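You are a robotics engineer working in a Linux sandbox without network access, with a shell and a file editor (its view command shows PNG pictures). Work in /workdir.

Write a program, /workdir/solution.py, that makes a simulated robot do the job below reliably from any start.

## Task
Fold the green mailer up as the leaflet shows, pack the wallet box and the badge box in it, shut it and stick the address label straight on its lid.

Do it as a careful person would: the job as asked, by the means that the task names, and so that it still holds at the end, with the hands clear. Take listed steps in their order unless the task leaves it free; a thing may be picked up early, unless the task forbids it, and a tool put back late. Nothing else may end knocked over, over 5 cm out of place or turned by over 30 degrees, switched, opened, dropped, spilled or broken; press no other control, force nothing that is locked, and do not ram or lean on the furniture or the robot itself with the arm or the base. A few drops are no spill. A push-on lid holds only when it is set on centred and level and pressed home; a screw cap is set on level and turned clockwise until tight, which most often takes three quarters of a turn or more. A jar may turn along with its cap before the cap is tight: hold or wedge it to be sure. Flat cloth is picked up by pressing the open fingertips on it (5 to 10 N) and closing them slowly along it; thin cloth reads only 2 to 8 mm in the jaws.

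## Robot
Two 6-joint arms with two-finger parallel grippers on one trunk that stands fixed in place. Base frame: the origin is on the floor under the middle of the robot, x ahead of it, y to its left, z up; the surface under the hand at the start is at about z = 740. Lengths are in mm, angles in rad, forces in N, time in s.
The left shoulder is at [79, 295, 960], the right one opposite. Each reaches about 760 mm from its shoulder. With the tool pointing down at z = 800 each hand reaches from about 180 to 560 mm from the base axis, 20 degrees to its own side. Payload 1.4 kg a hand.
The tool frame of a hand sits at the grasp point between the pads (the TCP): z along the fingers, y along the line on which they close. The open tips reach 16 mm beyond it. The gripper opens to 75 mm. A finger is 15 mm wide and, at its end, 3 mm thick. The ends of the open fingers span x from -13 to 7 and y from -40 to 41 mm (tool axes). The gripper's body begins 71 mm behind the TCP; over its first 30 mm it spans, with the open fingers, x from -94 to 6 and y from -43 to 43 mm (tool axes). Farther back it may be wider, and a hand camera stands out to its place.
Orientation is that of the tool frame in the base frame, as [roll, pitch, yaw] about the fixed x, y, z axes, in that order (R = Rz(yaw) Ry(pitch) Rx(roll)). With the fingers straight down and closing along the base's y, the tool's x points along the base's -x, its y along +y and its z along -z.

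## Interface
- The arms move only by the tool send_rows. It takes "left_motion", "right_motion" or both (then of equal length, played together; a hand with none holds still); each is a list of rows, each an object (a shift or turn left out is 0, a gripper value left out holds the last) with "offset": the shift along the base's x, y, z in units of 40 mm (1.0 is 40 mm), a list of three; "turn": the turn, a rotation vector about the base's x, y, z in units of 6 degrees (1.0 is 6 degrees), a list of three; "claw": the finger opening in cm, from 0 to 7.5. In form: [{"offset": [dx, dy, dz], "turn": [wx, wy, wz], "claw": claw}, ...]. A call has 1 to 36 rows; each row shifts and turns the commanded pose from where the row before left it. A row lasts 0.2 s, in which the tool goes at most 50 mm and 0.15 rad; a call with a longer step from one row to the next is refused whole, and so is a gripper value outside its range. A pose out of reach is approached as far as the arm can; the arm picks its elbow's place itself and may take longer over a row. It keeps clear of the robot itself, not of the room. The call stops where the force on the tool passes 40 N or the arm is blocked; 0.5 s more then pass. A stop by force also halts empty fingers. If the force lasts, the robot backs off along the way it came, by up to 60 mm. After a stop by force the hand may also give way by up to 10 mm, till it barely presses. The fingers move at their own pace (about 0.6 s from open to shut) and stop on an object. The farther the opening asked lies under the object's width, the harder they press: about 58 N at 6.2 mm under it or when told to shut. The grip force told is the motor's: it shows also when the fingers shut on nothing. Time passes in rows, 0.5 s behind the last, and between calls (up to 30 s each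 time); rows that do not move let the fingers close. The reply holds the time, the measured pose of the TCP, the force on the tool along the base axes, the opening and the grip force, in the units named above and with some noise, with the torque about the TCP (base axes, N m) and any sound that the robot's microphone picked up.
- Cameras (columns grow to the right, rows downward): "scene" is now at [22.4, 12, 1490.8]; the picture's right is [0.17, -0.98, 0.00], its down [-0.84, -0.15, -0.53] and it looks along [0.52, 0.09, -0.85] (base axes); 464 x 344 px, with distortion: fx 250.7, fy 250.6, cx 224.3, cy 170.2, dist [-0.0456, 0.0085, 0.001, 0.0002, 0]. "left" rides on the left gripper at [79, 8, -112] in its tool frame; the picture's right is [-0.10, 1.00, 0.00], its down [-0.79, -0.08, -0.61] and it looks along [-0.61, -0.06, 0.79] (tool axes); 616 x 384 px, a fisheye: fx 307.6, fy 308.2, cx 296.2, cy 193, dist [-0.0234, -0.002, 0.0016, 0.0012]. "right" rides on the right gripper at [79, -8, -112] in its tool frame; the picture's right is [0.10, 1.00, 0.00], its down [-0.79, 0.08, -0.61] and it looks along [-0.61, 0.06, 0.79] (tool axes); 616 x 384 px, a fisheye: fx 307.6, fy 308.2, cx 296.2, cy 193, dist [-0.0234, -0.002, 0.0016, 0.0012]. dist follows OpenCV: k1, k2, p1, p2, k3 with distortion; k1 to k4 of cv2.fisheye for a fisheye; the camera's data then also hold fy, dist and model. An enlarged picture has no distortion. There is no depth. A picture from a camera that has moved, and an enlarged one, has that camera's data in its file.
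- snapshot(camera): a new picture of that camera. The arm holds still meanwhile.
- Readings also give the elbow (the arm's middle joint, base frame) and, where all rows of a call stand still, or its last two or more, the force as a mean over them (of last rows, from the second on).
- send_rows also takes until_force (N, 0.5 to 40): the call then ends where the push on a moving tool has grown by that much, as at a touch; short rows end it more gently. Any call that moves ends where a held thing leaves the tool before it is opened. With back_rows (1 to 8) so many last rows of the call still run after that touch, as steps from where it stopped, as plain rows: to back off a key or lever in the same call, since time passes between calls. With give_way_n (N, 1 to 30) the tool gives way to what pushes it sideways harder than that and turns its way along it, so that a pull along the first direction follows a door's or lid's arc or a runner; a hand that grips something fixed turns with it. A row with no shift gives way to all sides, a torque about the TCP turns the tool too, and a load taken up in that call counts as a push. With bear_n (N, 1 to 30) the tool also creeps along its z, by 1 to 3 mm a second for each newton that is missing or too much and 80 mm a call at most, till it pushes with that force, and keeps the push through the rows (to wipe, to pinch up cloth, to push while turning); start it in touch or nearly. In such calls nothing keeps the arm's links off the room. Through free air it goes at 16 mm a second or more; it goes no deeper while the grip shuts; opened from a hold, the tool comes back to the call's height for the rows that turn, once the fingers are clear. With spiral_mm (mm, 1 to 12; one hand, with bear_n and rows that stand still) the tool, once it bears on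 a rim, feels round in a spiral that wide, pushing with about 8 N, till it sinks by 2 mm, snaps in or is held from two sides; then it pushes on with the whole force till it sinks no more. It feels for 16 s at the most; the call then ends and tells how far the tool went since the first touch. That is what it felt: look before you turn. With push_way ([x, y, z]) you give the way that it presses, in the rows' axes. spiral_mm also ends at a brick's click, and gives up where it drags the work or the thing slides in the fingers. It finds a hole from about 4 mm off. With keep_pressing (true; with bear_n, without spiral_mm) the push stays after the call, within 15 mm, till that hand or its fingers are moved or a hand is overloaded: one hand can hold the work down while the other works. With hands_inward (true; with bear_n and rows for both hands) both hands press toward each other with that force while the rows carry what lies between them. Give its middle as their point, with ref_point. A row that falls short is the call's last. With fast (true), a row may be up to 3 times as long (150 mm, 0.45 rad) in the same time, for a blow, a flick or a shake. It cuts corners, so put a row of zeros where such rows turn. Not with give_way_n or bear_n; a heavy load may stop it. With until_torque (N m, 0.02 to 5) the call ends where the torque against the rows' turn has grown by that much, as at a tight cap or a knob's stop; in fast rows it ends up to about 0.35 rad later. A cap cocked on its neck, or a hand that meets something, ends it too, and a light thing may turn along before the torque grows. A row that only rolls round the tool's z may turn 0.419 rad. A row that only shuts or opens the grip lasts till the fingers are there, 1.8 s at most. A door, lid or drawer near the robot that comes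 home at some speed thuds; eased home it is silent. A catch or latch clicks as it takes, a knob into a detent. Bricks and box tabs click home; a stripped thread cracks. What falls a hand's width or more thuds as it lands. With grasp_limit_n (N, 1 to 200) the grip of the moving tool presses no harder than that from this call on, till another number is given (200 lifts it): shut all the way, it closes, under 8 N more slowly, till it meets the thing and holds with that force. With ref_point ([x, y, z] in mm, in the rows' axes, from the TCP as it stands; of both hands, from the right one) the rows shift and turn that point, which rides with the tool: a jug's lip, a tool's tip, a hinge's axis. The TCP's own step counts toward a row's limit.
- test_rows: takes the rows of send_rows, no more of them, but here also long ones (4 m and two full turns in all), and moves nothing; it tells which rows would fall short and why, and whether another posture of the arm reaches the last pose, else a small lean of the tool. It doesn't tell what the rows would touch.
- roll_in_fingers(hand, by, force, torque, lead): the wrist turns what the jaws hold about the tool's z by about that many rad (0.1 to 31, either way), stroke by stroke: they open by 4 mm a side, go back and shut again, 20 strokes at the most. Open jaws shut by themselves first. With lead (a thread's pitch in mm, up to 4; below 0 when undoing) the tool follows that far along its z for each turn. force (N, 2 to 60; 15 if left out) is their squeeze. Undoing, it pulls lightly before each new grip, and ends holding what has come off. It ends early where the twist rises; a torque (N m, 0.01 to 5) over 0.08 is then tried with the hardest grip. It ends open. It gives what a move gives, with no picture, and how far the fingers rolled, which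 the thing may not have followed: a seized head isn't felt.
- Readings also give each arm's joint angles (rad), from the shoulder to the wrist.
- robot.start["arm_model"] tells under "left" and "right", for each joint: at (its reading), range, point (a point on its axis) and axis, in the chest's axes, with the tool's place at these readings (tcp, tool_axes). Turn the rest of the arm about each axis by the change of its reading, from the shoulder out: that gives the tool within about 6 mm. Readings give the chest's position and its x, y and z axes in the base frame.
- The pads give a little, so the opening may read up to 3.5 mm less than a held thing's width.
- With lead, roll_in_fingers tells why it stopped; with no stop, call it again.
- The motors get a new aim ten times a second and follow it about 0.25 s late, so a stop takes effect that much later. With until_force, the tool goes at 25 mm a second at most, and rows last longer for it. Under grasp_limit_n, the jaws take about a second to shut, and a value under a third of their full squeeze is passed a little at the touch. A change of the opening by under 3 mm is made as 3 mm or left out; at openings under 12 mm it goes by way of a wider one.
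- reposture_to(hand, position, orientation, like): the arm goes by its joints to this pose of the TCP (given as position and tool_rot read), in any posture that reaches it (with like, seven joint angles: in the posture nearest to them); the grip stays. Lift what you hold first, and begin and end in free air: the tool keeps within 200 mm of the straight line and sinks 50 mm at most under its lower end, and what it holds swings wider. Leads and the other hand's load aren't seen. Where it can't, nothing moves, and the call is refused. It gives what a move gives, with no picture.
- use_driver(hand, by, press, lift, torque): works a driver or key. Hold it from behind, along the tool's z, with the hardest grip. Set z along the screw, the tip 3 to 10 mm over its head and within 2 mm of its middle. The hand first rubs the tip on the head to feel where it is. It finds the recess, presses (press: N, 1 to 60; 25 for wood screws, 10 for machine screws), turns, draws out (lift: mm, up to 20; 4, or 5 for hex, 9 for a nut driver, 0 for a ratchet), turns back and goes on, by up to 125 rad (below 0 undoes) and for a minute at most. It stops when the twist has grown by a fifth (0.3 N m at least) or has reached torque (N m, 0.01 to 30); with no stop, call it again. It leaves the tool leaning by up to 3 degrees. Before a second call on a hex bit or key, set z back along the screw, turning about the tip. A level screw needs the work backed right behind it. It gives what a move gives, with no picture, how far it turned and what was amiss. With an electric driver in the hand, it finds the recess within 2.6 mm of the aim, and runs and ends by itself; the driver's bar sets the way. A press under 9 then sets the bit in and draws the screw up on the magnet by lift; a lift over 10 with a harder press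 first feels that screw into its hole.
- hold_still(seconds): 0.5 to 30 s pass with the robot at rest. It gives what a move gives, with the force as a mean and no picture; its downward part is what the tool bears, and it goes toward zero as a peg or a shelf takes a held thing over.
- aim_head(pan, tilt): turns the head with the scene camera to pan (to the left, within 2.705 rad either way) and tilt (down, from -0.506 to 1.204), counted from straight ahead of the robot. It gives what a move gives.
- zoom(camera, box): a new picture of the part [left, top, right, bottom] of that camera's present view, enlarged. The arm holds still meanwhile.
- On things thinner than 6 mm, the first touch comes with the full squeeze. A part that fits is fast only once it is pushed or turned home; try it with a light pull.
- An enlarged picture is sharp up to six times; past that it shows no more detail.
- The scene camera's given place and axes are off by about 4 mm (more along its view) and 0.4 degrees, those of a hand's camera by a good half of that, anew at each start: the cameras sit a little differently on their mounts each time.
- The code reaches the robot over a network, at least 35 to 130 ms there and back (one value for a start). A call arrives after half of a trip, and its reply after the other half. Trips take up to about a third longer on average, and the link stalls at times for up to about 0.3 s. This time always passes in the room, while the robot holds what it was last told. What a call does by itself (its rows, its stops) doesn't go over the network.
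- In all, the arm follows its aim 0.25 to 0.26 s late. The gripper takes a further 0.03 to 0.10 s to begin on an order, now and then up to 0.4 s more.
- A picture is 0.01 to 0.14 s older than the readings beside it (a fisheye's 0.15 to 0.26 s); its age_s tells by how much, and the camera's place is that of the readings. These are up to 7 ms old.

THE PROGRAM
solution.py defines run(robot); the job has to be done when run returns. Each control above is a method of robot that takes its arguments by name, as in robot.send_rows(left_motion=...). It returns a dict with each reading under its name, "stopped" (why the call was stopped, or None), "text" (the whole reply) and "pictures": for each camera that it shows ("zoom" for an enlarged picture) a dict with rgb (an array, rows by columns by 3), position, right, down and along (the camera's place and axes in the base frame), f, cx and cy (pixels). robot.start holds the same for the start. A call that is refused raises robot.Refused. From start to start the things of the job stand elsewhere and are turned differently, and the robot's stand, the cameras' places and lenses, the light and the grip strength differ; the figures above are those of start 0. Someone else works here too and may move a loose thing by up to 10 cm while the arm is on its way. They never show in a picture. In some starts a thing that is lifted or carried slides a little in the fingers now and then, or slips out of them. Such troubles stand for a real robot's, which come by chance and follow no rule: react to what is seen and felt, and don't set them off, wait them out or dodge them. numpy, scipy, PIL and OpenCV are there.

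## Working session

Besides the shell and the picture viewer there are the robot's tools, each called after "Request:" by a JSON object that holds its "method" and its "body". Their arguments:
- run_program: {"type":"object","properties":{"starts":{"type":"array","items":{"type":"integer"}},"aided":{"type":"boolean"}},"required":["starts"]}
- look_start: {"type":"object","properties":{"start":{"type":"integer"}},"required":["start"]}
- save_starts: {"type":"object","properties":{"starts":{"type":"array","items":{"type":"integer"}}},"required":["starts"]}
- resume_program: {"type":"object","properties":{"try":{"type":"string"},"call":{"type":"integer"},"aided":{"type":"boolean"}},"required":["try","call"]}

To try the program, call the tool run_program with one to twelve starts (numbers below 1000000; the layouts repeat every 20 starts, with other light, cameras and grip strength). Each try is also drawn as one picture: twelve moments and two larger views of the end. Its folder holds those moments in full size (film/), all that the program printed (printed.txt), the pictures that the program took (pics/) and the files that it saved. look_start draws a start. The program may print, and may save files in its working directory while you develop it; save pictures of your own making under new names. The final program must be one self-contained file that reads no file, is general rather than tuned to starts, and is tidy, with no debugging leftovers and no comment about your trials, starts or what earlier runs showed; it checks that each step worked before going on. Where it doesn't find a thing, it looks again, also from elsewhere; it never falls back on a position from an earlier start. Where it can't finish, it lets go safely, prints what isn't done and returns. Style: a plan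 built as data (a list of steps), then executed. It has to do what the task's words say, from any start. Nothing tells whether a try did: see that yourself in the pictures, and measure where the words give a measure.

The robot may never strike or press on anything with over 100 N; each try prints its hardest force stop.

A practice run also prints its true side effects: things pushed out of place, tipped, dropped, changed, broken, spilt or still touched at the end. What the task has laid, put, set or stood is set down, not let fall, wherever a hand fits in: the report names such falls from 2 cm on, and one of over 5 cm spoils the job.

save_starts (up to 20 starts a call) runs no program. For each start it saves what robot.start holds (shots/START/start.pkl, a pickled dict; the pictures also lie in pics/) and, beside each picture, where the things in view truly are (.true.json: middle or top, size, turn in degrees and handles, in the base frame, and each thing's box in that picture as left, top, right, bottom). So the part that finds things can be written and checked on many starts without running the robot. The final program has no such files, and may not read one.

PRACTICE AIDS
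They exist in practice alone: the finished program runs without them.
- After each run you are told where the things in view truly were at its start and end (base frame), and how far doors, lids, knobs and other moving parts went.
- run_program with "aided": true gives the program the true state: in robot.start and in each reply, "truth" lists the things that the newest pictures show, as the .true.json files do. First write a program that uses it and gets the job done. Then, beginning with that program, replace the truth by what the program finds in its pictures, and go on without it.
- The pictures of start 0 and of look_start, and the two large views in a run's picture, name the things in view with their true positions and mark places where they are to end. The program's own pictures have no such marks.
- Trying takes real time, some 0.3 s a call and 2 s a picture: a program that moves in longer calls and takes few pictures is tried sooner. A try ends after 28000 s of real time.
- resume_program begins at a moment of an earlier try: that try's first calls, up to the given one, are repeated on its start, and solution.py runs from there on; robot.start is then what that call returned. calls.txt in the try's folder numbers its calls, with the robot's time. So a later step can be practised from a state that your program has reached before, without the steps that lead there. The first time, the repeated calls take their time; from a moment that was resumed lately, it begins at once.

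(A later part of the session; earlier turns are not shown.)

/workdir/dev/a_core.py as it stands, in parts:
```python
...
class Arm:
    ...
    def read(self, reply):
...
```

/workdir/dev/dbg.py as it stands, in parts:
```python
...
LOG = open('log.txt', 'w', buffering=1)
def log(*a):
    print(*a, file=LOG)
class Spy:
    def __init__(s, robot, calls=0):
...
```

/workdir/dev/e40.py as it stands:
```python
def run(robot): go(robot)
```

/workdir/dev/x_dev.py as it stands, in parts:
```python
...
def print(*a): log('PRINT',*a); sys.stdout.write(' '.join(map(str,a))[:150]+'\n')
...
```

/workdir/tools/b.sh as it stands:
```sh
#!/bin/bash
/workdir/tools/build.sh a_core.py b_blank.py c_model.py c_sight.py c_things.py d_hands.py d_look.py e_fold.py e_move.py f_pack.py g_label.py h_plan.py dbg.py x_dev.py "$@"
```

```bash
cd /workdir && python3 - <<'E'
s=open('dev/dbg.py').read()
s=s.replace("    print(*a, file=LOG)\n","    LOG.write(' '.join(map(str, a)) + '\\n')\n")
open('dev/dbg.py','w').write(s)
E
tools/b.sh e40.py; cat dev/a_core.py dev/d_hands.py
```

```text
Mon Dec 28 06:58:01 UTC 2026
import copy
import re
from itertools import product
from typing import NamedTuple

import numpy as np
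import cv2
from scipy.sparse.csgraph import dijkstra
from scipy.spatial.distance import cdist
from scipy.spatial.transform import Rotation

SIDES = ("left", "right")
TABLE = 740.0
UP = np.array([0.0, 0.0, 1.0])
TIP = np.array([1.5, 0.0, 16.0])


class Trouble(Exception):
    """A step could not be done or did not work."""


# ---------------------------------------------------------------- poses

def unit(v):
    v = np.asarray(v, float)
    return v / np.linalg.norm(v, axis=-1, keepdims=True)


def spin(axis, angle):
    """Rotation matrices about a unit axis (rad)."""
    x, y, z = axis
    k, angle = np.array([[0, -z, y], [z, 0, -x], [-y, x, 0]]), np.asarray(angle)[..., None, None]
    return np.eye(3) + np.sin(angle) * k + (1 - np.cos(angle)) * (k @ k)


def turn(axis, degrees):
    return spin(unit(axis), np.radians(degrees))


def from_vector(v):
    size = np.linalg.norm(v)
    return spin(np.asarray(v) / size, size) if size > 1e-12 else np.eye(3)


def to_vector(rot):
    return cv2.Rodrigues(np.ascontiguousarray(rot))[0].ravel() if np.trace(rot) < 2.9 else \
        np.array([rot[2, 1] - rot[1, 2], rot[0, 2] - rot[2, 0], rot[1, 0] - rot[0, 1]]) \
        * (0.5 + (3 - np.trace(rot)) / 12)


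def pose(place=(0, 0, 0), rot=np.eye(3)):
    t = np.zeros(np.broadcast_shapes(np.shape(place)[:-1], np.shape(rot)[:-2]) + (4, 4))
    t[..., :3, :3], t[..., :3, 3], t[..., 3, 3] = rot, place, 1
    return t


def holding(rot, own, place):
    """The poses with these rotations that put a point of their own at a place."""
    return pose(place - (rot @ np.asarray(own, float)[..., None])[..., 0], rot)


def about(point, axis, degrees):
    """The motion that turns about a line."""
    return holding(turn(axis, degrees), point, point)


def flat(x, y, yaw, z=TABLE):
    return pose((x, y, z), turn(UP, yaw))


def yaw_of(t):
    return np.degrees(np.arctan2(t[1, 0], t[0, 0]))


def wrap(degrees, period=360.0):
    return (degrees + period / 2) % period - period / 2


def inv(t):
    return holding(np.swapaxes(t[..., :3, :3], -1, -2), t[..., :3, 3], 0)


def carry(t, points):
    points = np.asarray(points, float)
    shift = t[..., :3, 3] if points.ndim == 1 or t.ndim == 2 else t[..., None, :3, 3]
    return points @ np.swapaxes(t[..., :3, :3], -1, -2) + shift


def gap(a, b):
    """Shift and turn that take pose a to pose b."""
    return np.r_[b[:3, 3] - a[:3, 3], to_vector(b[:3, :3] @ a[:3, :3].T)]


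def nudged(t, d):
    return pose(t[:3, 3] + d[:3], from_vector(d[3:]) @ t[:3, :3])


def pointing(along=-UP, face=(-1, 0, 0)):
    """Tool rotations from the way the fingers point and the way the camera side faces."""
    z = unit(along)
    x = unit(face - (face * z).sum(-1, keepdims=True) * z)
    return np.stack(np.broadcast_arrays(x, np.cross(z, x), z), -1)


def hand(tip, along=-UP, face=(-1, 0, 0)):
    return holding(pointing(along, face), TIP, tip)


def raised(t, height):
    return pose((0, 0, height)) @ t


# ---------------------------------------------------------------- one arm

class Arm:
    """Kinematics of one arm, with what is known of its joint errors and friction."""

    JOINTS = [0, 1, 3, 4, 5, 6]
    LINKS, CRANK, WRIST = (20.0, 264.0, 252.14, 74.1), np.radians(13.77), np.array([-44.0, 0.0, -166.3])
    STIFFNESS = np.array([80, 80, 80, 10, 10, 10]) * 1000.0
    PLAY = np.radians([0.23, 0.13, 0.14, 0.15, 0.16, 0.27])
    DROOP = np.radians([0, 0, 0, 0.28, 0.12, 0.08])
    # The errors: joint offsets (6), the foot's shift and turn (6), the camera mount's (6), the amount of play.
    USUAL = np.r_[np.zeros(18), 1.0]
    SPREAD = np.r_[np.radians([0.8, 0.8, 0.8, 2.5, 1.5, 3]), 4, 4, 2.5, np.radians([0.45, 0.45, 0.01]),
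                   [1.0] * 3, np.radians([0.15] * 3), 0.35]

    def __init__(self, start, side):
        model, chest = start["arm_model"][side], np.array(start["chest position"])
        self.side = side
        self.sign = 1 if side == "left" else -1
        self.zero = np.array(model["at"])[self.JOINTS]
        self.limits = np.array(model["range"])[self.JOINTS]
        self.points = np.array(model["point"])[self.JOINTS] + chest
        self.axes = np.array([unit(a) for a in np.array(model["axis"])[self.JOINTS]])
        self.home = pose(model["tcp"] + chest, Rotation.from_matrix(np.transpose(model["tool_axes"])).as_matrix())
        joints = self.chain(np.zeros(6))[1]
        self.shoulder = np.r_[joints[0, :2], joints[1, 2]]
        self.errors = self.USUAL.copy()
        self.lag = np.radians([[0.35, 0.85, 0.75, 0.8, 0.65, 0.4]] * 2)
        self.way = np.zeros(6)
        self.command, self.adrift = None, False
        self.read(start)
        self.restart()
        self.mount = inv(self.reading) @ View(start["pictures"][side]).pose

    def read(self, reply):
        rot = Rotation.from_euler("xyz", reply[self.side + "_tool_rot"]).as_matrix()
        self.reading = pose(reply[self.side + "_position"], rot)
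        self.q = self.solve(self.reading)[0]
        self.command = self.reading if self.command is None else self.command
        self.wound = self.solve(self.command)[0] - self.q
        self.slack = np.tanh(self.wound / (0.6 * self.lag.mean(0)))
        self.width = reply[self.side + "_width"]
        self.posture = list(reply[self.side + "_joint angles"])
        self.felt = np.array(reply[self.side + "_contact_force"])

    def chain(self, q):
        """The tool's pose, and a point and the direction of each joint's axis."""
        rot, shift = np.eye(3), np.zeros(3)
        points, axes = np.empty((6, 3)), np.empty((6, 3))
        for i in range(6):
            points[i], axes[i] = rot @ self.points[i] + shift, rot @ self.axes[i]
            rot = rot @ spin(self.axes[i], q[i] - self.zero[i])
            shift = points[i] - rot @ self.points[i]
        return pose(shift, rot) @ self.home, points, axes

    def solve(self, target):
        """Joint angles for tool poses, and how far (rad) they stay from their ends."""
        x, z = target[..., :3, 0], target[..., :3, 2]
        wrist = carry(target, self.WRIST) - self.shoulder
        heading = np.arctan2(wrist[..., 1], wrist[..., 0])
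        out = np.stack([np.cos(heading), np.sin(heading), 0 * heading], -1)
        pitch = np.arctan2((z * out).sum(-1), z[..., 2]) % (2 * np.pi)
        swing = np.arccos(np.clip(self.sign * (z * np.cross(out, UP)).sum(-1), -1, 1))
        under = np.cos(pitch)[..., None] * out - np.sin(pitch)[..., None] * UP
        roll = np.arctan2(self.sign * (x * np.cross(under, z)).sum(-1), (x * under).sum(-1))
        offset, upper, fore, last = self.LINKS
        r = np.hypot(wrist[..., 0], wrist[..., 1]) - offset - last * np.sin(pitch)
        h = wrist[..., 2] - last * np.cos(pitch)
        bend = np.arccos(np.clip((r * r + h * h - upper**2 - fore**2) / (2 * upper * fore), -1, 1))
        lean = np.arctan2(r, h) - np.arctan2(fore * np.sin(bend), upper + fore * np.cos(bend))
        q = np.stack([-self.sign * heading, lean, bend + self.CRANK, pitch - lean - bend - self.CRANK, swing, roll], -1)
        return q, np.minimum(np.minimum(q - self.limits[:, 0], self.limits[:, 1] - q).min(-1), bend - 0.3)

    def forward(self, q):
        """Tool poses for joint angles, and the places of shoulder, elbow, knuckle, wrist and wrist motor."""
        out = np.stack([np.cos(q[..., 0]), -self.sign * np.sin(q[..., 0]), 0 * q[..., 0]], -1)

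        def link(pitch):
            return np.sin(pitch)[..., None] * out + np.cos(pitch)[..., None] * UP

        pitch, swing, roll = q[..., 1:4].sum(-1), q[..., 4:5], self.sign * q[..., 5:6]
        under = link(pitch + np.pi / 2)
        steps = [out, link(q[..., 1]), link(q[..., 1] + q[..., 2] - self.CRANK), link(pitch), under]
        joints = self.shoulder + np.cumsum(np.stack(steps, -2) * np.r_[self.LINKS, -55][:, None], -2)
        z = np.sin(swing) * link(pitch) + self.sign * np.cos(swing) * np.cross(out, UP)
        rot = pointing(z, np.cos(roll) * under + np.sin(roll) * np.cross(under, z))
        return holding(rot, self.WRIST, joints[..., 3, :]), joints

    def weight(self, q):
        """Rough gravity torque on each joint (N m)."""
        tool, points, axes = self.chain(q)
        masses = np.array([1.3, 1.0, 0.45, 0.4, 0.7])[:, None]
        middles = np.vstack([(points[1:4] + points[2:5]) / 2, points[5], carry(tool, (-35, 0, -95))])
        levers = [((middles[max(j - 1, 0):] - points[j]) * masses[max(j - 1, 0):]).sum(0) for j in range(6)]
        return (axes * np.cross(levers, (0, 0, -0.00981))).sum(1)

    def true_joints(self, q, slack, errors):
        return q + errors[:6] + self.DROOP * np.tanh(self.weight(q) / 0.1) - errors[18] * self.PLAY * slack

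    def foot(self, errors):
        """The motion from where the arm is said to be mounted to where it is."""
        return nudged(pose(self.points[0]), errors[6:12]) @ pose(-self.points[0])

    def true_tool(self, q, slack, errors):
        return self.foot(errors) @ self.chain(self.true_joints(q, slack, errors))[0]

    def tool(self):
        """Where the tool truly is."""
        return self.true_tool(self.q, self.slack, self.errors)

    def tip(self):
        return carry(self.tool(), TIP)

    def lens(self, errors=None):
        """The camera's pose in the tool frame."""
        return nudged(self.mount, (self.errors if errors is None else errors)[12:18])

    def miss(self):
        """From where the fingertips are to where they are wanted."""
        return carry(self.aim, TIP) - self.tip()

    def push(self):
        """The force that the fingertips exert, from how far the joints are wound up."""
        wound = self.wound - np.clip(self.wound, -self.lag[0], self.lag[1]) * 0.9
        tool, points, axes = self.chain(self.q)
        levers = np.cross(axes, carry(tool, TIP) - points)
        return np.linalg.lstsq(levers / self.STIFFNESS[:, None], wound, rcond=None)[0]

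    def row(self, target, force):
        """The row that takes the tool to a true pose, allowing for friction, play and a wanted push."""
        q, room = self.solve(inv(self.foot(self.errors)) @ target)
        if room < -0.25:
            raise Trouble(f"the {self.side} hand can't reach {np.round(target[:3, 3])}")
        self.way = np.clip(self.way + (q - self.aim_q) / np.radians(0.15), -1, 1)
        self.aim, self.aim_q, self.wanted = target, q, force
        wind = self.way * np.where(self.way > 0, self.lag[1], self.lag[0]) + self.load
        tool, points, axes = self.chain(q)
        wind += np.cross(axes, carry(tool, TIP) - points) @ force / self.STIFFNESS
        motors = 2 * q - self.true_joints(q, np.tanh(wind / (0.6 * self.lag.mean(0))), self.errors) + wind
        motors = np.clip(motors, self.limits[:, 0] + 0.02, self.limits[:, 1] - 0.02)
        step = gap(self.command, self.chain(motors)[0])
        step /= max(1, np.linalg.norm(step[:3]) / 49, np.linalg.norm(step[3:]) / 0.148)
        self.command = nudged(self.command, step)
        return {"offset": (step[:3] / 40).tolist(), "turn": (np.degrees(step[3:]) / 6).tolist()}

    def learn_friction(self):
        """After a move through free air: note how far each joint trails."""
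        trail = self.wound - self.load
        for j in np.flatnonzero(np.abs(self.way) == 1):
            k = int(self.way[j] > 0)
            self.lag[k, j] += 0.3 * (np.clip(trail[j] * self.way[j], 0, 0.03) - self.lag[k, j])

    def restart(self):
        """Plan on from where the tool is."""
        self.aim_q = self.true_joints(self.q, self.slack, self.errors)
        self.aim = self.tool()
        self.load, self.wanted, self.claw = np.zeros(6), np.zeros(3), self.width


# ---------------------------------------------------------------- pictures

class View:
    """A picture with its camera."""

    def __init__(self, picture):
        self.rgb = np.asarray(picture["rgb"])
        axes = np.column_stack([picture["right"], picture["down"], picture["along"]])
        self.pose = pose(picture["position"], Rotation.from_matrix(axes).as_matrix())
        self.focal = np.array([picture["f"], picture.get("fy", picture["f"])], float)
        self.centre = np.array([picture["cx"], picture["cy"]], float)
        self.model, self.dist = picture.get("model"), picture.get("dist")
        self.hidden = np.zeros(self.rgb.shape[:2], np.uint8)

    def project(self, points, camera=None):
        q = carry(inv(self.pose if camera is None else camera), points)
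        d = self.dist
        if self.model == "fisheye":
            r = np.hypot(q[..., 0], q[..., 1]) + 1e-9
            t = np.minimum(np.arctan2(r, q[..., 2]), 1.6)
            xy = q[..., :2] * (t * (1 + d[0] * t**2 + d[1] * t**4 + d[2] * t**6 + d[3] * t**8) / r)[..., None]
        else:
            xy = q[..., :2] / np.maximum(q[..., 2:], 1.0)
            if self.model == "radial":
                x, y = xy[..., 0], xy[..., 1]
                r2 = x * x + y * y
                k = 1 + d[0] * r2 + d[1] * r2**2 + d[4] * r2**3
                xy = np.stack([x * k + 2 * d[2] * x * y + d[3] * (r2 + 2 * x * x),
                               y * k + d[2] * (r2 + 2 * y * y) + 2 * d[3] * x * y], -1)
        return xy * self.focal + self.centre

    def colours(self, blur=0.7):
        """The picture as floats, with what the hands hide blanked out."""
        image = cv2.GaussianBlur(self.rgb.astype(np.float32), (0, 0), blur)
        image[self.hidden > 0] = np.nan
        return image

    def from_above(self, frame, xs, ys, z=0.0):
        """The picture laid out on a plane of a frame; rows follow ys and columns xs."""
        x, y = np.meshgrid(xs, ys)
        return sample(self.colours(), self.project(carry(frame, np.stack([x, y, 0 * x + z], -1))))


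def sample(image, at):
    at = np.clip(at, -9, 9999).astype(np.float32)
    return cv2.remap(image, at[..., 0], at[..., 1], cv2.INTER_LINEAR,
                     borderMode=cv2.BORDER_CONSTANT, borderValue=(np.nan,) * 4)


def greenness(image):
    return (image[..., 1] - image[..., 0]) / (image.sum(-1) + 30)


# ---------------------------------------------------------------- both arms

class Mark(NamedTuple):
    """A tool pose to go to, with the opening and the push wanted there and the least rows to take."""
    tool: np.ndarray
    claw: float = None
    force: tuple = (0, 0, 0)
    rows: int = 1
    gradual: bool = False


class Rig:
    """Moves the arms along true poses and takes pictures."""

    def __init__(self, robot):
        self.robot = robot
        self.arms = {side: Arm(robot.start, side) for side in SIDES}
        self.heard = ""
        self.head_error, self.pan = np.eye(4), None

    def note(self, reply):
        for arm in self.arms.values():
            if arm.side + "_position" in reply:
                arm.read(reply)
        self.heard += "".join(line for line in reply["text"].lower().splitlines() if "click" in line)
        return reply
< truncated lines 352-370 >
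...hare)
                    if mark.claw is not None:
                        arm.claw = claw + (mark.claw - claw) * (share if mark.gradual else 1)
                        row["claw"] = arm.claw / 10
                    rows[arm.side].append(row)
                    states[arm.side].append((arm.command, arm.aim, arm.aim_q, arm.wanted))
        for first in range(0, len(heading_for), 36):
            motions = {side + "_motion": rows[side][first:first + 36] for side in rows}
            reply = self.note(self.robot.send_rows(**motions, **options))
            short = re.search(r"out of reach.*?row (\d+).*", reply["text"])
            if short and not reply["stopped"]:
                for side in paths:
                    arm = self.arms[side]
                    arm.command, arm.aim, arm.aim_q, arm.wanted = states[side][first + int(short[1]) - 1]
                    arm.adrift = True
                    arm.read(reply)
                raise Trouble("a move went " + short[0])
            if reply["stopped"]:
                holds = {side: Mark(arm.aim, force=arm.wanted, rows=4) for side, arm in self.arms.items()}
                for arm in self.arms.values():
                    arm.command, arm.adrift = arm.reading, True
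                    arm.read(reply)
                    arm.restart()
                slip = re.search(r"row (\d+).*left the tool", reply["stopped"])
                if not (slip and slips):
                    raise Trouble("a move was " + reply["stopped"])
                rest = {side: path[heading_for[first + int(slip[1]) - 1]:] for side, path in paths.items()}
                count = len(next(iter(rest.values())))
                return self.move({side: [hold] * count for side, hold in holds.items()} | rest, step, slips - 1, **options)

    def follow(self, paths, step=9.0, every_way=False, **options):
        """Push through marks against a load, harder or softer than they say as a hand trails or leads."""
        more = {side: np.zeros(3) for side in paths}
        for marks in zip(*paths.values()):
            ways = [np.asarray(mark.force) / (np.linalg.norm(mark.force) + 1e-9) for mark in marks]
            heeded = [np.eye(3) if every_way else np.outer(way, way) for way in ways]
            for _ in range(4):
                self.move({side: [mark._replace(force=mark.force + heed @ more[side])]
                           for side, mark, heed in zip(paths, marks, heeded)}, step, **options)
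                trails = [heed @ self.arms[side].miss() for side, heed in zip(paths, heeded)]
                for side, heed, trail in zip(paths, heeded, trails):
                    more[side] = heed @ more[side] + 0.13 * trail
                    more[side] /= max(1, np.linalg.norm(more[side]) / 4)
                if max(np.linalg.norm(trail) if every_way else trail @ way for trail, way in zip(trails, ways)) < 4:
                    break

    def anchor(self, side):
        """In free air: a stop leaves the commanded pose unknown, so name one."""
        arm = self.arms[side]
        try:
            reply = self.robot.reposture_to(
                hand=side, position=arm.reading[:3, 3].tolist(), like=arm.posture,
                orientation=Rotation.from_matrix(arm.reading[:3, :3]).as_euler("xyz").tolist())
        except self.robot.Refused:
            return
        arm.command, arm.adrift = arm.reading, False
        self.note(reply)
        arm.restart()

    def wait(self, seconds):
        self.note(self.robot.hold_still(seconds=seconds))

    def settle(self, side, within=1.2, tries=3):
        """In free air: bring the fingertips closer to their aim."""
        arm = self.arms[side]
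        for _ in range(tries):
            if np.linalg.norm(arm.miss()) < within:
                break
            short = arm.aim_q - arm.true_joints(arm.q, arm.slack, arm.errors)
            turn_back = (np.abs(short) > np.radians(0.12)) & (short * arm.way <= 0)
            arm.way[turn_back] = np.sign(short[turn_back]) * 0.8
            arm.load = np.where(turn_back, 0, arm.load + short * (short * arm.way > 0))
            self.move({side: [arm.aim]})

    def aim_head(self, pan):
        if pan != self.pan:
            self.note(self.robot.aim_head(pan=pan, tilt=1.05))
            self.pan = pan

    def look(self, camera):
        view = View(self.note(self.robot.snapshot(camera=camera))["pictures"][camera])
        view.camera, view.told = camera, view.pose
        if camera == "scene":
            view.pose, self.scene = view.pose @ self.head_error, view
        else:
            view.pose = self.arms[camera].tool() @ self.arms[camera].lens()
        return view

    def zoom(self, view, points, margin=6):
        """An enlarged picture of the part of a view that holds the points."""
        at, size = view.project(points), np.array(view.rgb.shape[1::-1], float)
        low, high = at.min(0) - margin, at.max(0) + margin
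        half = size * np.clip(((high - low) / size).max(), 1 / 6, 1) / 2
        middle = np.clip((low + high) / 2, half, size - half)
        reply = self.robot.zoom(camera=view.camera, box=np.r_[middle - half, middle + half].tolist())
        close = View(reply["pictures"]["zoom"])
        close.pose = view.pose @ inv(view.told) @ close.pose
        return close


# ---------------------------------------------------------------- the hands at work

ROTATIONS = all_rotations()
OTHER = {"left": "right", "right": "left"}
ENOUGH = 0.05


class Stage(NamedTuple):
    """A moment of a push: where the fingertips are, the way they push, and the mailer's shape then."""
    tip: np.ndarray
    way: np.ndarray
    mailer: Mailer
    touched: tuple = ()
    fit: object = None


class Hands:
    """Finds poses and ways for the hands that keep clear of what is on the table."""

    def __init__(self, rig, mailer=None):
        self.rig, self.arms, self.mailer, self.things = rig, rig.arms, mailer, {}
        self.floor, self.room = CARD, AMPLE
        self.near = self.left = self.label = self.pinch = None

    def need(self, room, what):
        self.room = min(self.room, room)
        if room < ENOUGH:
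            raise Trouble(f"there is no room to {what}")

    def solids(self, mailer=None):
        mailer, things = mailer or self.mailer, list(self.things.values())
        if mailer is None:
            return things
        return mailer.solids() + [block("base", mailer.place @ pose((0, 12, 0)), (85, 52, self.floor))] * (self.floor > CARD) + things

    def filled(self, side):
        arm = self.arms[side]
        return filling(arm, arm.aim, arm.width)

    def home(self, side):
        return hand((265, 455 * self.arms[side].sign, 960))

    def travel(self, side, goal, claw=0.0):
        """Through free air to a pose, by way of poses above the start and the goal if need be."""
        arm = self.arms[side]
        stops = [arm.aim, goal, self.home(side)]
        for end in (arm.aim, goal):
            stops += [raised(end, h) for h in (40, 90, 160)] + [end @ pose((0, 0, -d)) for d in (40, 90)]
            stops += [pose(d) @ end for d in ((0, 80 * arm.sign, 30), (-60, 0, 50), (0, 130 * arm.sign, 120))]
        stops += [hand((x, y * arm.sign, z), (lean, -lean * arm.sign, -1), (-1, arm.sign, 0))
                  for x, y, z, lean in ((300, 220, 920, 0.2), (330, 120, 1000, 0.6), (430, 280, 920, 0.5))]
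        q, room = arm.solve(np.array(stops))
        q = q[(room > 0.08) | (np.arange(len(q)) < 2)]
        solids, other = self.solids(), self.filled(OTHER[side])

        def toll(first, second, count):
            tools = arm.forward(np.linspace(q[first], q[second], count, axis=1))[0]
            scores = np.minimum(*[ease(arm, tools, width, solids, other=other) for width in (claw, arm.width)]).clip(-2)
            lengths = np.linalg.norm(np.diff(carry(tools, TIP), axis=1), axis=-1).sum(1)
            lengths += 60 * np.abs(q[first] - q[second]).max(1)
            narrows = (scores[:, [0, -1]].min(1) - scores.min(1)) * (scores.min(1) < 1.3)
            return 40 + lengths * (1 + 30 * np.exp(-4 * scores).mean(1)) + 1500 * narrows

        costs, checked = np.zeros((len(q), len(q))), set()
        costs[np.triu_indices(len(q), 1)] = toll(*np.triu_indices(len(q), 1), 7)
        while True:
            before, route = dijkstra(costs, directed=False, indices=1, return_predecessors=True)[1], [0]
            while route[-1] != 1:
                route.append(before[route[-1]])
            fresh = {tuple(sorted(leg)) for leg in zip(route, route[1:])} - checked
            if not fresh:
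                break
            checked |= fresh
            first, second = np.array(list(fresh)).T
            costs[first, second] = toll(first, second, 50)
        marks = []
        for a, b in zip(q[route], q[route[1:]]):
            count = int(np.abs(b - a).max() / 0.085) + 2
            marks += [Mark(tool) for tool in arm.forward(np.linspace(a, b, count)[1:])[0]]
            marks.append(marks[-1])
        marks[len(marks) // 3] = marks[len(marks) // 3]._replace(claw=claw)
        arm.load = np.zeros(6)
        self.rig.move({side: marks}, step=45)
        arm.learn_friction()

    def draw_back(self, *sides):
        for side in sides or SIDES:
            if np.linalg.norm(gap(self.arms[side].aim, self.home(side))[:3]) > 30:
                self.travel(side, self.home(side))

    def clear(self):
        """Let go of the mailer and take both hands out of the way."""
        for side in sorted(SIDES, key=lambda side: np.linalg.norm(self.arms[side].wanted)) * 3:
            arm = self.arms[side]
            try:
                if arm.tip()[2] < TABLE + 150 and (arm.adrift or np.linalg.norm(arm.wanted) > 0.5):
                    claw = arm.width + 15 if 1.5 < arm.width < 60 and (arm.adrift or not arm.claw) else None
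                    self.rig.move({side: [Mark(arm.tool(), claw, rows=3), arm.tool() @ pose((0, 0, -45))]}, step=12)
                self.draw_back(side)
            except Trouble:
                continue
        for side in SIDES:
            if self.arms[side].adrift:
                self.rig.anchor(side)

    def rate(self, side, paths, widths, shapes=None, touched=(), other=None):
        """The least ease along each of several paths (paths by moments)."""
        q, room = self.arms[side].solve(paths)
        scores = np.minimum(np.minimum(room.min(1) / 0.2, (1.2 - np.abs(np.diff(q, axis=1)).max((1, 2))) / 0.3), AMPLE)
        for i, width in enumerate(np.broadcast_to(widths, paths.shape[1])):
            left = scores > -0.3
            scores[left] = np.minimum(scores[left], ease(
                self.arms[side], paths[left, i], width, self.solids(shapes and shapes[i]), touched, True, other))
        return scores

    def lay_out(self, side, stages, other=None):
        """Poses in which the shut fingertips go through the stages, and the least ease among them."""
        tools, scores = [], []
        for stage in stages:
            reach = np.abs(stage.way @ ROTATIONS[:, :, :2]) @ (5.5, 2.5)
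            tools.append(holding(ROTATIONS, TIP, stage.tip - reach[:, None] * stage.way))
            fits = np.minimum(stage.fit(ROTATIONS), AMPLE) if stage.fit else np.full(len(ROTATIONS), AMPLE)
            fits[fits > -0.5] = np.minimum(fits[fits > -0.5], ease(
                self.arms[side], tools[-1][fits > -0.5], 0, self.solids(stage.mailer), stage.touched, True, other))
            scores.append(fits)
        chain, least = thread(np.array(scores), ROTATIONS)
        return np.array(tools)[np.arange(len(chain)), chain], least

    def find_hold(self, side, spots, shapes, other, width=0):
        """The best pose in which to press on one of some spots of the blank, and its ease.

        With a width, the two fingertips press side by side, so that the blank can't turn about them."""
        rots = ROTATIONS[ROTATIONS[:, 2, 2] < -0.45]
        if width:
            rots = np.concatenate([self.mailer.place[:3, :3] @ turn(UP, yaw) @ turn((0, 1, 0), np.arange(-50, 51, 10))
                                   @ pointing() for yaw in (0, -20, 20, 180, 160, 200)])
        arm, options = self.arms[side], []
        for x, y in spots:
            tools = hand_on(rots, self.mailer.at("base", x, y, self.floor))
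            scores = ease(arm, raised(tools, 25), width, self.solids(), tips=True, other=other)
            for solids, others in [([], other)] + [(self.solids(shape), None) for shape in shapes]:
                left = scores > -0.3
                scores[left] = np.minimum(scores[left], ease(arm, tools[left], width, solids, ("base",), True, others))
            merits = np.minimum(scores, 1.3) - 0.4 * rots[:, 2, 2] - 0.04 * len(options)
            options.append((merits.max(), Mark(tools[merits.argmax()], width), scores[merits.argmax()]))
            if merits.max() > 1.55:
                break
        return max(options, key=lambda option: option[0])[1:]

    def press(self, side, hold, force=24.0):
        """Set the fingertips down and bear on them."""
        tool = hold.tool
        force = min(force, strongest(self.arms[side], tool))
        self.travel(side, raised(tool, 25), hold.claw)
        self.rig.move({side: [raised(tool, 6), Mark(tool, force=-2 * UP, rows=2),
                              Mark(tool, force=-force * UP, rows=5)]}, step=8)

    def let_go(self, side, height=25):
        arm = self.arms[side]
        self.rig.move({side: [Mark(arm.tool(), rows=2), raised(arm.tool(), height)]}, step=12)


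class Idle:
    """A rig that only pretends to move, and sees nothing."""

    def __init__(self, rig):
        self.arms, self.scene = copy.deepcopy(rig.arms), rig.scene

    def move(self, paths, *_, **__):
        for side, path in paths.items():
            arm = self.arms[side]
            for mark in (mark if isinstance(mark, Mark) else Mark(mark) for mark in path):
                arm.aim, arm.wanted = mark.tool, np.asarray(mark.force, float)
                arm.width = arm.width if mark.claw is None else mark.claw

    def wait(self, *_):
        pass

    def look(self, *_):
        raise Trouble("nothing is seen in a rehearsal")

    follow, settle, zoom = move, wait, look


class Rehearsal(Hands):
    """Goes through a step with the mailer at some place, moving nothing, to learn how much room it has."""

    def __init__(self, hands, place):
        vars(self).update(vars(hands), things=dict(hands.things), room=AMPLE)
        self.rig, self.mailer = Idle(hands.rig), hands.mailer.moved(place)
        self.arms = self.rig.arms

    def travel(self, side, goal, claw=0.0):
        self.rig.move({side: [Mark(goal, claw)]})

    def room_for(self, act, *args):
        try:
            act(self, *args)
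        except Trouble:
            pass
        return self.room


def hand_on(rots, place):
    """Poses in which the shut fingertips rest on a level surface at a place."""
    return holding(rots, TIP, place + (np.abs(rots[..., 2, :2]) @ (5.5, 2.5))[..., None] * UP)
```

```bash
cd /workdir && cat dev/e_fold.py dev/h_plan.py
```

```text
# ---------------------------------------------------------------- folding

def reach_of(panel):
    """How far a panel reaches from its crease."""
    _, outline, at, out = PANELS[panel]
    return ((outline - at[:2]) @ out[:2]).max()


class Straddle:
    """The jaws set across a crease. Places are given outward from the crease and above the table."""

    def __init__(self, mailer, panel, station, lean, face):
        _, _, at, out = PANELS[panel]
        along = np.cross(out, UP)
        self.rot = mailer.place[:3, :3] @ turn(out, lean) @ pointing(face=face * along)
        self.foot, self.out = carry(mailer.place, at * (1, 1, 0) + station * np.abs(along)), mailer.way(out)
        self.inner, self.reach = -np.sign(self.rot[:, 1] @ self.out), reach_of(panel)

    def tool(self, outward, height, roll, width):
        """The pose with the inner fingertip at a place and the hand rolled inward by so many degrees."""
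        rot = turn(np.cross(self.out, UP), roll) @ self.rot
        place = self.foot + outward * self.out + (height + 5.5 * abs(rot[2, 0])) * UP
        return holding(rot, TIP + (0, self.inner * width / 2, 0), place)


def straddles(hands, side, panel, stations, path, shapes=None, touched=(*PANELS, "table"), other=None):
    """The ways to set the jaws across a crease, each with its ease, the best first."""
    ways = [Straddle(hands.mailer, panel, station, lean, face)
            for station in stations for lean in range(-50, 51, 10) for face in (1, -1)]
    tools, widths = np.array([[mark.tool for mark in path(way)] for way in ways]), [m.claw for m in path(ways[0])]
    scores = hands.rate(side, tools, widths, shapes, touched, other)
    merit = np.minimum(scores, 1.1) + [-0.6 * way.rot[2, 2] for way in ways]
    return [(merit[i], scores[i], side, ways[i]) for i in np.argsort(-merit)]


def best_straddle(hands, sides, panel, stations, path):
    def merit(option):
        merit, _, side, way = option
        return merit + 2 * min(strongest(hands.arms[side], path(way)[1].tool) / 22, 1)

    _, score, side, way = max((option for side in sides for option in straddles(hands, side, panel, stations, path)[:12]), key=merit)
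    hands.need(score, f"get under the {panel}")
    hands.draw_back(OTHER[side])
    return side, way


BEHIND = 9


def crease_path(way, roll=30):
    return [Mark(way.tool(-BEHIND, CARD + up, r, 70), 70) for up, r in ((30, 0), (0, -3), (0, roll / 2), (0, roll), (30, roll))]


def crease(hands, side, way, roll=30):
    """Press behind the crease with one fingertip, feel for the panel's edge with the other and roll it up."""
    rig, arm = hands.rig, hands.arms[side]
    bear = -min(20, strongest(arm, way.tool(-BEHIND, CARD, 0, 75))) * UP - 3 * way.out

    def set_at(tilt, width, claw=None, rows=1, force=bear):
        return Mark(way.tool(-BEHIND, CARD, tilt, width), claw, force, rows)

    above = way.tool(-BEHIND, CARD + 8, 1, 75)
    hands.travel(side, raised(above, 20), claw=75)
    rig.move({side: [above]}, step=8)
    rig.settle(side, 2.5, 2)
    rig.move({side: [set_at(1, 75, rows=2, force=-3 * UP), set_at(1, 75, rows=4)]}, step=8)
    catches = 0
    for tilt in np.arange(0, -8, -1.5):
        width = min(arm.width + 5, 75) if catches else 75
        rig.move({side: [set_at(tilt + 1.5, width, width, 2), set_at(tilt, width, rows=2),
                         set_at(tilt, way.reach + 8, way.reach - 6, 8)]}, grasp_limit_n=6)
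        catches = catches + 1 if arm.width > way.reach - 3 else 0
        if catches == 2:
            break
    else:
        raise Trouble("the fingertip doesn't find the edge of the card")
    width = arm.width
    if width > way.reach + 7:
        width = way.reach + 5
        rig.move({side: [set_at(tilt, width, width, 6, -3 * UP), set_at(tilt, width, rows=4)]}, grasp_limit_n=7)
    rig.move({side: [set_at(tilt + 2, width, 0, 3), set_at(8, width, rows=6)]
              + [set_at(r, width) for r in np.linspace(14, roll, 4)]}, step=8, grasp_limit_n=6)
    rig.wait(7)
    rig.move({side: [Mark(arm.aim, 75, -12 * UP), set_at(roll, 75, rows=2, force=0 * UP)]
              + [way.tool(-BEHIND, CARD + 7, r, 75) for r in np.linspace(roll, 0, 4)]}, step=15)


def lift_edge(hands, panel, stations, roll=30):
    """Bend a flat panel up far enough for a finger to get under it."""
    side, way = best_straddle(hands, SIDES, panel, stations, lambda way: crease_path(way, roll))
    crease(hands, side, way, roll)
    hands.rig.move({side: [way.tool(-BEHIND, 45, 0, 75)]})
    hands.mailer = hands.mailer.folded({panel: 0.5 * roll})


def push(hands, side, stages, spots, what, seconds=9, back=1, width=0):
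    """One hand holds the base down while the other pushes through the stages, waits, and goes part of the way back."""
    holder, shapes = OTHER[side], [stage.mailer for stage in stages]
    tools, score = hands.lay_out(side, stages)
    hold, room = hands.find_hold(holder, spots, shapes, filling(hands.arms[side], tools), width)
    if room < 0.8:
        hold, room = hands.find_hold(holder, spots, shapes, np.array([[*stage.tip, 25] for stage in stages]), width)
        tools, score = hands.lay_out(side, stages, filling(hands.arms[holder], hold.tool, width))
    hands.need(min(score, room), what)
    hold_down(hands, holder, hold)
    hands.travel(side, tools[0])
    hands.rig.move({side: [Mark(tool, force=1.5 * stage.way) for tool, stage in zip(tools[1:-back], stages[1:])]}, step=9)
    hands.rig.wait(seconds)
    hands.rig.move({side: list(tools[-back:])}, step=15)
    hands.mailer = stages[-1].mailer


def on_panel(mailer, angles, panel, x, y, off=0.0, **more):
    """The stage in which the fingertips push on a panel's outer face, or stand off from it."""
    shape = mailer.folded(angles)
    return Stage(shape.at(panel, x, y, -off), shape.way(UP, panel), shape, **more)


def hold_down(hands, side, hold):
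    """Press the mailer down with a hand, unless it does so there already."""
    arm = hands.arms[side]
    pressing = np.linalg.norm(arm.wanted) > 5
    if not pressing or np.linalg.norm(gap(arm.aim, hold.tool)) > 0.01:
        if pressing:
            hands.let_go(side)
        if ease(arm, raised(hold.tool, 25)[None], hold.claw, [], other=hands.filled(OTHER[side]))[0] < 1:
            hands.draw_back(OTHER[side])
        hands.press(side, hold)


# For each wall: the tab by which it is swung, where that is pinched, the slants to try, and the push per 100 degrees.
SWINGS = {"back wall": ("wing", (96, 168), np.arange(-15, 46, 7.5), 2.4),
          "front wall": ("front ear", (98, -84), -np.arange(15, 61, 7.5), 2.4)}


def plan_swing(hands, side, wall, end):
    """The best way in which a hand goes to a tab, swings the wall over to an angle and back, and leaves."""
    m, way = hands.mailer, WAY[side]
    tab, (x, y), slants, _ = SWINGS[wall]
    tab, start, fingers = f"{side} {tab}", max(m.angles[wall], 5), turn(UP, way * slants) @ (-way, 0, 0)
    grasps = np.concatenate([hand((way * x, y, CARD / 2), fingers, face * np.cross(fingers, UP)) for face in (1, -1)])
    shapes = [m.folded({wall: a, "lid": 0, tab: 0}) for a in np.r_[np.linspace(start, end, 8), 0.8 * end, 0.6 * end]]
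    bends = [(first, middle, last) for first in ((20, 30, 40) if start < 30 else m.angles[tab] + np.array([0, 10, 20]))
             for middle in (0, -10) + (10,) * (wall == "back wall") for last in (-10, -20, -30)]
    swings = np.concatenate([
        np.stack([shape.folded({tab: np.interp(shape.angles[wall], (start, 88, 142), bend)}).frames[tab] @ grasps
                  for shape in shapes], 1) for bend in bends])
    rots, spot = swings[:, :1, :3, :3], m.at(tab, way * x, y)
    lowest = spot[2] - np.abs(rots[..., 2, :2]) @ (5.5, 20.5)
    astride = holding(rots, TIP, spot + np.maximum(TABLE + 3 - lowest, 0)[..., None] * UP)
    outside = pose(-38 * unit(rots[..., 2] * (1, 1, 0))) @ astride
    paths = np.concatenate([raised(outside, 25), outside, astride, swings, swings[:, -1:] @ pose((0, 0, -55))], 1)
    scores = np.minimum(hands.rate(side, paths[:, :2], 36), hands.rate(
        side, paths[:, 1:], [36, 36] + [0] * 10 + [30], [m, m, *shapes, shapes[-1]], (tab, PANELS[tab][0])))
    best = (np.minimum(scores, 1.1) - np.linspace(0, 0.05, len(scores))).argmax()
    return scores[best], paths[best], shapes


def swing_wall(hands, wall):
    """Pinch a tab that stands off the table and swing its wall far over, so that it springs back to nearly upright."""
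    tab, (x, y) = SWINGS[wall][:2]
    sides = [side for side in SIDES if hands.mailer.at(f"{side} {tab}", WAY[side] * x, y)[2] > TABLE + 7] or ["left"]
    for end in (142, 134, 125, 105, 80):
        score, path, shapes, side = max(((*plan_swing(hands, side, wall, end), side) for side in sides), key=lambda plan: plan[0])
        if score > 0.5:
            break
    hold, room = hands.find_hold(OTHER[side], on_side_wall(-WAY[side]), shapes, filling(hands.arms[side], path), 66)
    hands.need(min(score, room, (end - 70) / 72, (end - hands.mailer.angles[wall] / 0.6) / 25), f"swing the {wall} up")
    hold_down(hands, OTHER[side], hold)
    hands.travel(side, path[0], claw=36)
    lifts = [Mark(tool, force=(0.5 + SWINGS[wall][3] * shape.angles[wall] / 100) * shape.way(UP, wall))
             for tool, shape in zip(path[4:-3], shapes[1:])]
    hands.rig.move({side: [path[1], path[2], Mark(path[3], 0, rows=5), *lifts]}, step=9, grasp_limit_n=45)
    hands.rig.wait(10)
    hands.rig.move({side: [*path[-3:-1], Mark(path[-2], 30, rows=3), path[-1]]}, step=12)
    hands.mailer = shapes[-1]


def on_side_wall(way):
    return [(way * x, y) for x, y in ((165, 0), (175, 0), (187, 0))]


def fold_ear(hands, side, end):
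    m, ear, way, sign = hands.mailer, f"{side} {end} ear", WAY[side], -1 if end == "front" else 1
    start = m.angles[ear]
    steps = [(start, 18), (start, 2)] + [(a, 0) for a in (30, 60, 85, 105, 125) if a > start + 10] + [(105, 4), (75, 18)]
    reached = np.maximum.accumulate([a for a, _ in steps])
    stages = [on_panel(m, {ear: a}, ear, way * 116, sign * np.interp(far, (30, 85, 125), (66, 70, 64)), off)
              for (a, off), far in zip(steps, reached)]
    spots = [(-way * x, y) for x in (25, 45, 5) for y in (0, -20, 20)]
    push(hands, side, stages, spots, f"fold the {ear}", back=2)


def bear_on_ears(hands, side):
    """Lay the open fingers on both ears of a side and draw them down and together, which stands the walls upright."""
    m, way, ears = hands.mailer, WAY[side], [f"{side} front ear", f"{side} back ear"]
    upright = {"front wall": 92, "back wall": 92} | {ear: max(m.angles[ear], 84) for ear in ears}
    shapes = [m.folded({name: m.angles[name] + (angle - m.angles[name]) * t for name, angle in upright.items()})
              for t in (0, 0, 0.5, 1)]
    ends = np.array([[shape.at(ear, way * 115, y) for ear, y in zip(ears, (-99.8, 99.8))] for shape in shapes])
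    widths = np.minimum(np.linalg.norm(ends[:, 1] - ends[:, 0], axis=1) - 4, 75)
    places = ends.mean(1) + np.outer((22, 0, 0, 0), UP)
    leans = [(45, 1, (-12, 0, 7.5)), (35, 1, (-7, 0, 13))] + [(lean, face, TIP) for lean in (0, 15) for face in (1, -1)]
    paths = np.array([holding(m.place[:3, :3] @ turn((0, 1, 0), way * lean) @ pointing(face=(-way * face, 0, 0)),
                              edge, places) for lean, face, edge in leans])
    scores = hands.rate(side, paths, widths, shapes, ears, hands.filled(OTHER[side]))
    best = (np.minimum(scores, 0.8) - np.linspace(0, 0.2, len(leans))).argmax()
    hands.need(scores[best], "stand the walls up")
    hands.travel(side, paths[best, 0], widths[0])
    hands.rig.move({side: [Mark(tool, width, -force * UP, 4, True)
                           for tool, width, force in zip(paths[best, 1:], widths[1:], (8, 11, 13))]}, step=6, grasp_limit_n=30)
    hands.mailer = shapes[-1]


# The way of the jaws that close a side. Each mark holds the inner fingertip's place (outward from the outer wall's
# crease and above the table), the hand's tilt, the opening, and the push downward and inward.
WALL_UNDER = [(140, 16, 50, 0, 0, 0), (127, 7, 50, 0, 0, 0), (108, 7, 50, 0, 0, 0), (104, 20, 50, 0, 0, 0),
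              (97, 39, 50, 0, 0, 0), (77, 66, 48, 20, 0, 0), (43, 87, 46, 52, 0, 0)]
WALL_BEHIND = [(35, 125, 44, 75, 0, 0), (25, 102, 44, 75, 0, 0)]
WALL_OVER = [(0, 93, 44, 72, 0, 0), (-35, 82, 37, 64, 1, 0), (-42, 70, 29, 58, 3, 0)]
WALL_ROLL = [(-14, 70, 38, 20, 3, 2), (-12.5, 64, 35, 17, 8, 3), (-12.5, 59, 32, 16.5, 10, 4)]
# The tab has to ride up over the floor before it drops into its slot.
WALL_DOWN = [(-22, 52, 22, 25, 3, 2), (-33, 38, 10, 35, 2, 1), (-33, 22, 0, 35, 4, 0), (-31, 13, 0, 33, 3, 0),
             (-22, 15, 0, 24, 0, 0), (-14, 19, 0, 16, -1, 0), (-8.5, 22, 0, 0, -1, 0)]
WALL_HOME = [(-8.5, 16, 0, 0, 4, 0), (-8.5, 13, 0, 0, 7, 0), (-18, 13, 0, 28, 2, 0), (-18, 13, 0, 28, 0, 0),
             (-18, 90, 0, 28, 0, 0)]


def wall_marks(way, path):
    return [Mark(way.tool(x, z, -tilt, width or 10), width, -down * UP - inward * way.out, 1 + 2 * bool(down), bool(width))
            for x, z, tilt, width, down, inward in path]


def side_walls(side):
    return [f"{side} {name}" for name in ("outer wall", "wall top", "inner wall")]


def tuck_ears(hands, side):
    """Push both ears of a side far in with the open fingers, or they would jam the rising wall."""
    m, way, ears = hands.mailer, WAY[side], [f"{side} front ear", f"{side} back ear"]
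    start = min(m.angles[ear] for ear in ears)
    moments = [(start, start - 25, 30), (start, start - 15, 0), (90, 90, 0), (115, 115, 0), (140, 140, 0), (90, 80, 0), (85, 70, 30)]
    shapes = [m.folded(dict.fromkeys(ears, angle)) for angle, _, _ in moments]
    ends = np.array([[m.folded({ear: angle}).at(ear, way * 114, y, -4) + height * UP for ear, y in zip(ears, (-72, 72))]
                     for _, angle, height in moments])
    widths = np.linalg.norm(ends[:, 1] - ends[:, 0], axis=1).clip(30, 55) - 2
    paths = np.array([holding(m.place[:3, :3] @ turn((1, 0, 0), slant) @ turn((0, 1, 0), way * lean)
                              @ pointing(face=(way * face, 0, 0)), TIP, ends.mean(1))
                      for slant in (0, 6) for lean, face in ((46, 1), (40, 1), (35, -1), (45, -1), (25, -1))])
    scores = hands.rate(side, paths, widths, shapes, ears, hands.filled(OTHER[side]))
    best = (np.minimum(scores, 0.8) - np.linspace(0, 0.1, len(paths))).argmax()
    hands.need(scores[best], f"push the {side} ears in")
    marks = [Mark(tool, width, m.way((-way * push, 0, 0)), gradual=True)
             for tool, width, push in zip(paths[best], widths, (0, 0, 1, 2, 3, 0, 0))]
    hands.travel(side, marks[0].tool, widths[0])
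    hands.rig.move({side: marks[1:5]}, step=8, grasp_limit_n=25)
    hands.rig.wait(9)
    hands.rig.move({side: marks[5:]}, step=8)
    hands.mailer = shapes[-1]


def on_wall_top(mailer, side):
    """Poses that bear on the top of a closed side wall: with the fingers' sloping edge, and then with their tips."""
    way = WAY[side]
    leans = [(45, 1, (-12, 0, 7.5)), (35, 1, (-7, 0, 13))] + [(lean, face, TIP) for lean in (15, 0) for face in (1, -1)]
    return np.array([holding(mailer.place[:3, :3] @ turn(UP, yaw) @ turn((0, 1, 0), way * lean)
                             @ pointing(face=(-way * face, 0, 0)), edge, mailer.at("base", way * 78, -7, 62))
                     for lean, face, edge in leans for yaw in (0, -25, 25)])


def closed_side(side):
    return (*side_walls(side), f"{side} front ear", f"{side} back ear")


def bear_on_side(hands, side, force, other=None):
    tools = on_wall_top(hands.mailer, side)
    scores = hands.rate(side, np.stack([raised(tools, 25), tools], 1), 0, touched=closed_side(side), other=other)
    best = (np.minimum(scores, 0.8) - np.linspace(0, 0.2, len(scores))).argmax()
    hands.need(scores[best], f"bear on the {side} side")
    hands.draw_back(OTHER[side])
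    hands.press(side, Mark(tools[best], 0), force)


def close_side(hands, side):
    """Raise a side wall, roll it over the ears and squeeze it till its tab catches in the floor."""
    m, rig, holder, walls = hands.mailer, hands.rig, OTHER[side], side_walls(side)
    start = WALL_UNDER if m.angles[walls[0]] < 15 else WALL_BEHIND
    shut, whole = m.folded(dict.fromkeys(walls, 90)), start + WALL_OVER + WALL_ROLL + WALL_DOWN + WALL_HOME
    touched = (*walls, f"{side} front ear", f"{side} back ear", "table", "base")
    spots = [(-WAY[side] * x, y) for x in (25, 10, 40, 55) for y in (0, -20, 20)]
    shapes, options = [m] * len(start) + [shut] * (len(whole) - len(start)), []
    second = m.angles[f"{holder} outer wall"] > 80
    for _, score, _, way in straddles(hands, side, walls[0], (0, -10, 10), lambda way: wall_marks(way, whole), shapes, touched)[:6]:
        filled = np.vstack([filling(hands.arms[side], *mark[:2]) for mark in wall_marks(way, whole[len(start) - 1:])])
        hold, room = (None, 1) if second else hands.find_hold(holder, spots, [m], filled)
        options.append((min(score, room, 0.9), -len(options), way, hold, filled))
        if options[-1][0] >= 0.9:
            break
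    score, _, way, hold, filled = max(options, key=lambda option: option[:2])
    hands.need(score, f"close the {side} side")
    first, *rest = wall_marks(way, start + WALL_OVER)
    rig.heard = ""
    hands.draw_back(side)
    if second:
        bear_on_side(hands, holder, 17, filled)
        if start is WALL_UNDER:
            tuck_ears(hands, side)
    else:
        hands.press(holder, hold)
    hands.travel(side, first.tool, first.claw)
    rig.move({side: rest}, step=8, slips=3, grasp_limit_n=25)
    if not second:
        hands.mailer = m.folded(dict(zip(walls, (90, 40, 45))))
        hands.let_go(holder)
        bear_on_ears(hands, holder)
    rig.move({side: wall_marks(way, WALL_ROLL)}, step=5, slips=3)
    hands.mailer = hands.mailer.folded(dict.fromkeys(walls, 90))
    rig.wait(4)
    rig.move({side: wall_marks(way, WALL_DOWN)}, step=5, slips=3, grasp_limit_n=45)
    rig.wait(5)
    rig.move({side: wall_marks(way, WALL_HOME)}, step=10, slips=3)


def press_side(hands, side):
    """Press a closed side down, which clicks its tab home and draws the front and back walls upright."""
    bear_on_side(hands, side, 13)
    drawn = side_walls(side) + ["front wall", "back wall", f"{side} front ear", f"{side} back ear"]
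    hands.mailer = hands.mailer.folded(dict.fromkeys(drawn, 89))


# ---------------------------------------------------------------- the plan

class Step(NamedTuple):
    """Something to do: the act with its arguments, and how to see and to tell that it is done.

    done gets the hands and the number of tries made; without it, a step is done once its act has gone through."""
    what: str
    act: tuple
    done: object = None
    creases: tuple = ()
    place: tuple = None
    see: tuple = ()
    tries: int = 4


def folded(least, relent=0):
    """The check that one of some creases is folded as far as given; each try lowers the demand by some degrees."""
    return lambda hands, tries: any(hands.mailer.angles[name] >= angle - relent * tries for name, angle in least.items())


def parked(name):
    return lambda hands, tries: parking(hands, name, hands.things[name].frame[:3, 3]) < 25 * (1 + tries)


def packed(name):
    return lambda hands, tries: name not in hands.things


def clicked(hands, tries):
    return "click" in hands.rig.heard or tries >= 3


def label_on_lid(hands, tries):
    return np.linalg.norm(gap(hands.label, hands.mailer.place @ ON_LID)[:3]) < 40


def make_plan():
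    """The steps in groups. Within a group, a step that has come undone is done again."""
    middle, ears = (410, 10, -90), [f"{side} {end} ear" for side in SIDES for end in ("front", "back")]
    plan = [
        [Step("find the things and where the hands truly are", (survey,))],
        [Step(f"slide the {name} aside", (park, name), parked(name), see=(look_for_box, name)) for name in GOODS],
        [Step("crease the front wall", (lift_edge, "front wall", (-30, 30, -45, 45), 45),
              folded({"front wall": 18}, 1), ("front wall",), (365, 20, -80)),
         Step("crease the left wing", (lift_edge, "left wing", (14,), 40),
              folded({"left wing": 15, "back wall": 30}, 1), ("left wing",), (365, 20, -80)),
         Step("stand the back wall up", (swing_wall, "back wall"),
              folded({"back wall": 76}, 3), ("back wall", "lid", "left wing", "right wing"), (380, 20, -80))],
        [Step("stand the front wall up", (swing_wall, "front wall"),
              folded({"front wall": 82}, 3), ("front wall", "left front ear", "right front ear"), (420, 15, -100))],
        [Step(f"fold the {ear} in", (fold_ear, *ear.split()[:2]), folded({ear: 72}, 3), (ear,), (395, 10, -90)) for ear in ears]]
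    for side in SIDES:
        outer, _, inner = walls = tuple(side_walls(side))
        plan.append([
            Step(f"crease the {inner}", (lift_edge, inner, (25, -25), 32), folded({inner: 12, outer: 15}, 1), (inner,), middle),
            Step(f"close the {side} side", (close_side, side), folded({outer: 80}), walls + tuple(ears), middle),
            Step(f"press the {side} side home", (press_side, side), clicked, walls, middle)])
    plan += [[Step(f"pack the {name}", (pack, name), packed(name), place=(385, 10, -90), see=(look_for_box, name))] for name in GOODS]
    plan.append([Step(f"fold the {tab}", (fold_tab, side, tab), folded({tab: 82, "lid": 45}, 3), (tab, "lid"), middle)
                 for side, tab in (("right", "flap"), ("left", "left wing"), ("right", "right wing"))]
                + [Step("lower the lid", (shut_lid,), folded({"lid": 62}), ("lid", "flap"), middle, (look_at_lid,)),
                   Step("press the lid home", (press_lid,), folded({"lid": 86}), (), middle, (look_at_lid,))])
    return plan + [[Step("lay the label on the lid", (lay_label,), label_on_lid, place=middle, see=(look_for_label,))],
                   [Step("smooth the label down", (smooth_label,), place=middle)]]


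def survey(hands):
    hands.rig.move({side: [Mark(hands.home(side), 0)] * 2 for side in SIDES})
    find_blank(hands)
    calibrate(hands)
    find_label(hands)
    for name in GOODS:
        find_box(hands, name)


def attempt(hands, step):
    """Try a step once and look at what came of it. Tells whether its act went through."""
    before, through = hands.mailer, True
    try:
        for _ in range(3):
            if step.place is None or hands.pinch or not make_room(hands, step.place, *step.act):
                break
            hands.clear()
            look(hands)
        before = hands.mailer
        step.act[0](hands, *step.act[1:])
    except Trouble as trouble:
        print(f"Trying to {step.what}: {trouble}.")
        through = False
    hands.clear()
    if before is not None:
        look(hands, before, step.creases)
    if step.see:
        step.see[0](hands, *step.see[1:])
    return through


def execute(hands, plan):
    """Work the groups off, taking each from the plan when all its steps are done."""
    while plan:
        tries, through = dict.fromkeys((step.what for step in plan[0]), 0), set()
        while step := next((step for step in plan[0] if not (
                step.done(hands, tries[step.what]) if step.done else step.what in through)), None):
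            if tries[step.what] == step.tries:
                raise Trouble(f"{step.tries} tries to {step.what} have failed")
            tries[step.what] += 1
            if attempt(hands, step):
                through.add(step.what)
        del plan[0]


def run(robot):
    hands, plan = Hands(Rig(robot)), make_plan()
    try:
        execute(hands, plan)
        print("The mailer is packed, shut and labelled.")
    except (Trouble, robot.Refused) as trouble:
        hands.clear()
        print(f"Stopped, as {trouble}. Not done: {'; '.join(step.what for group in plan for step in group)}.")
```

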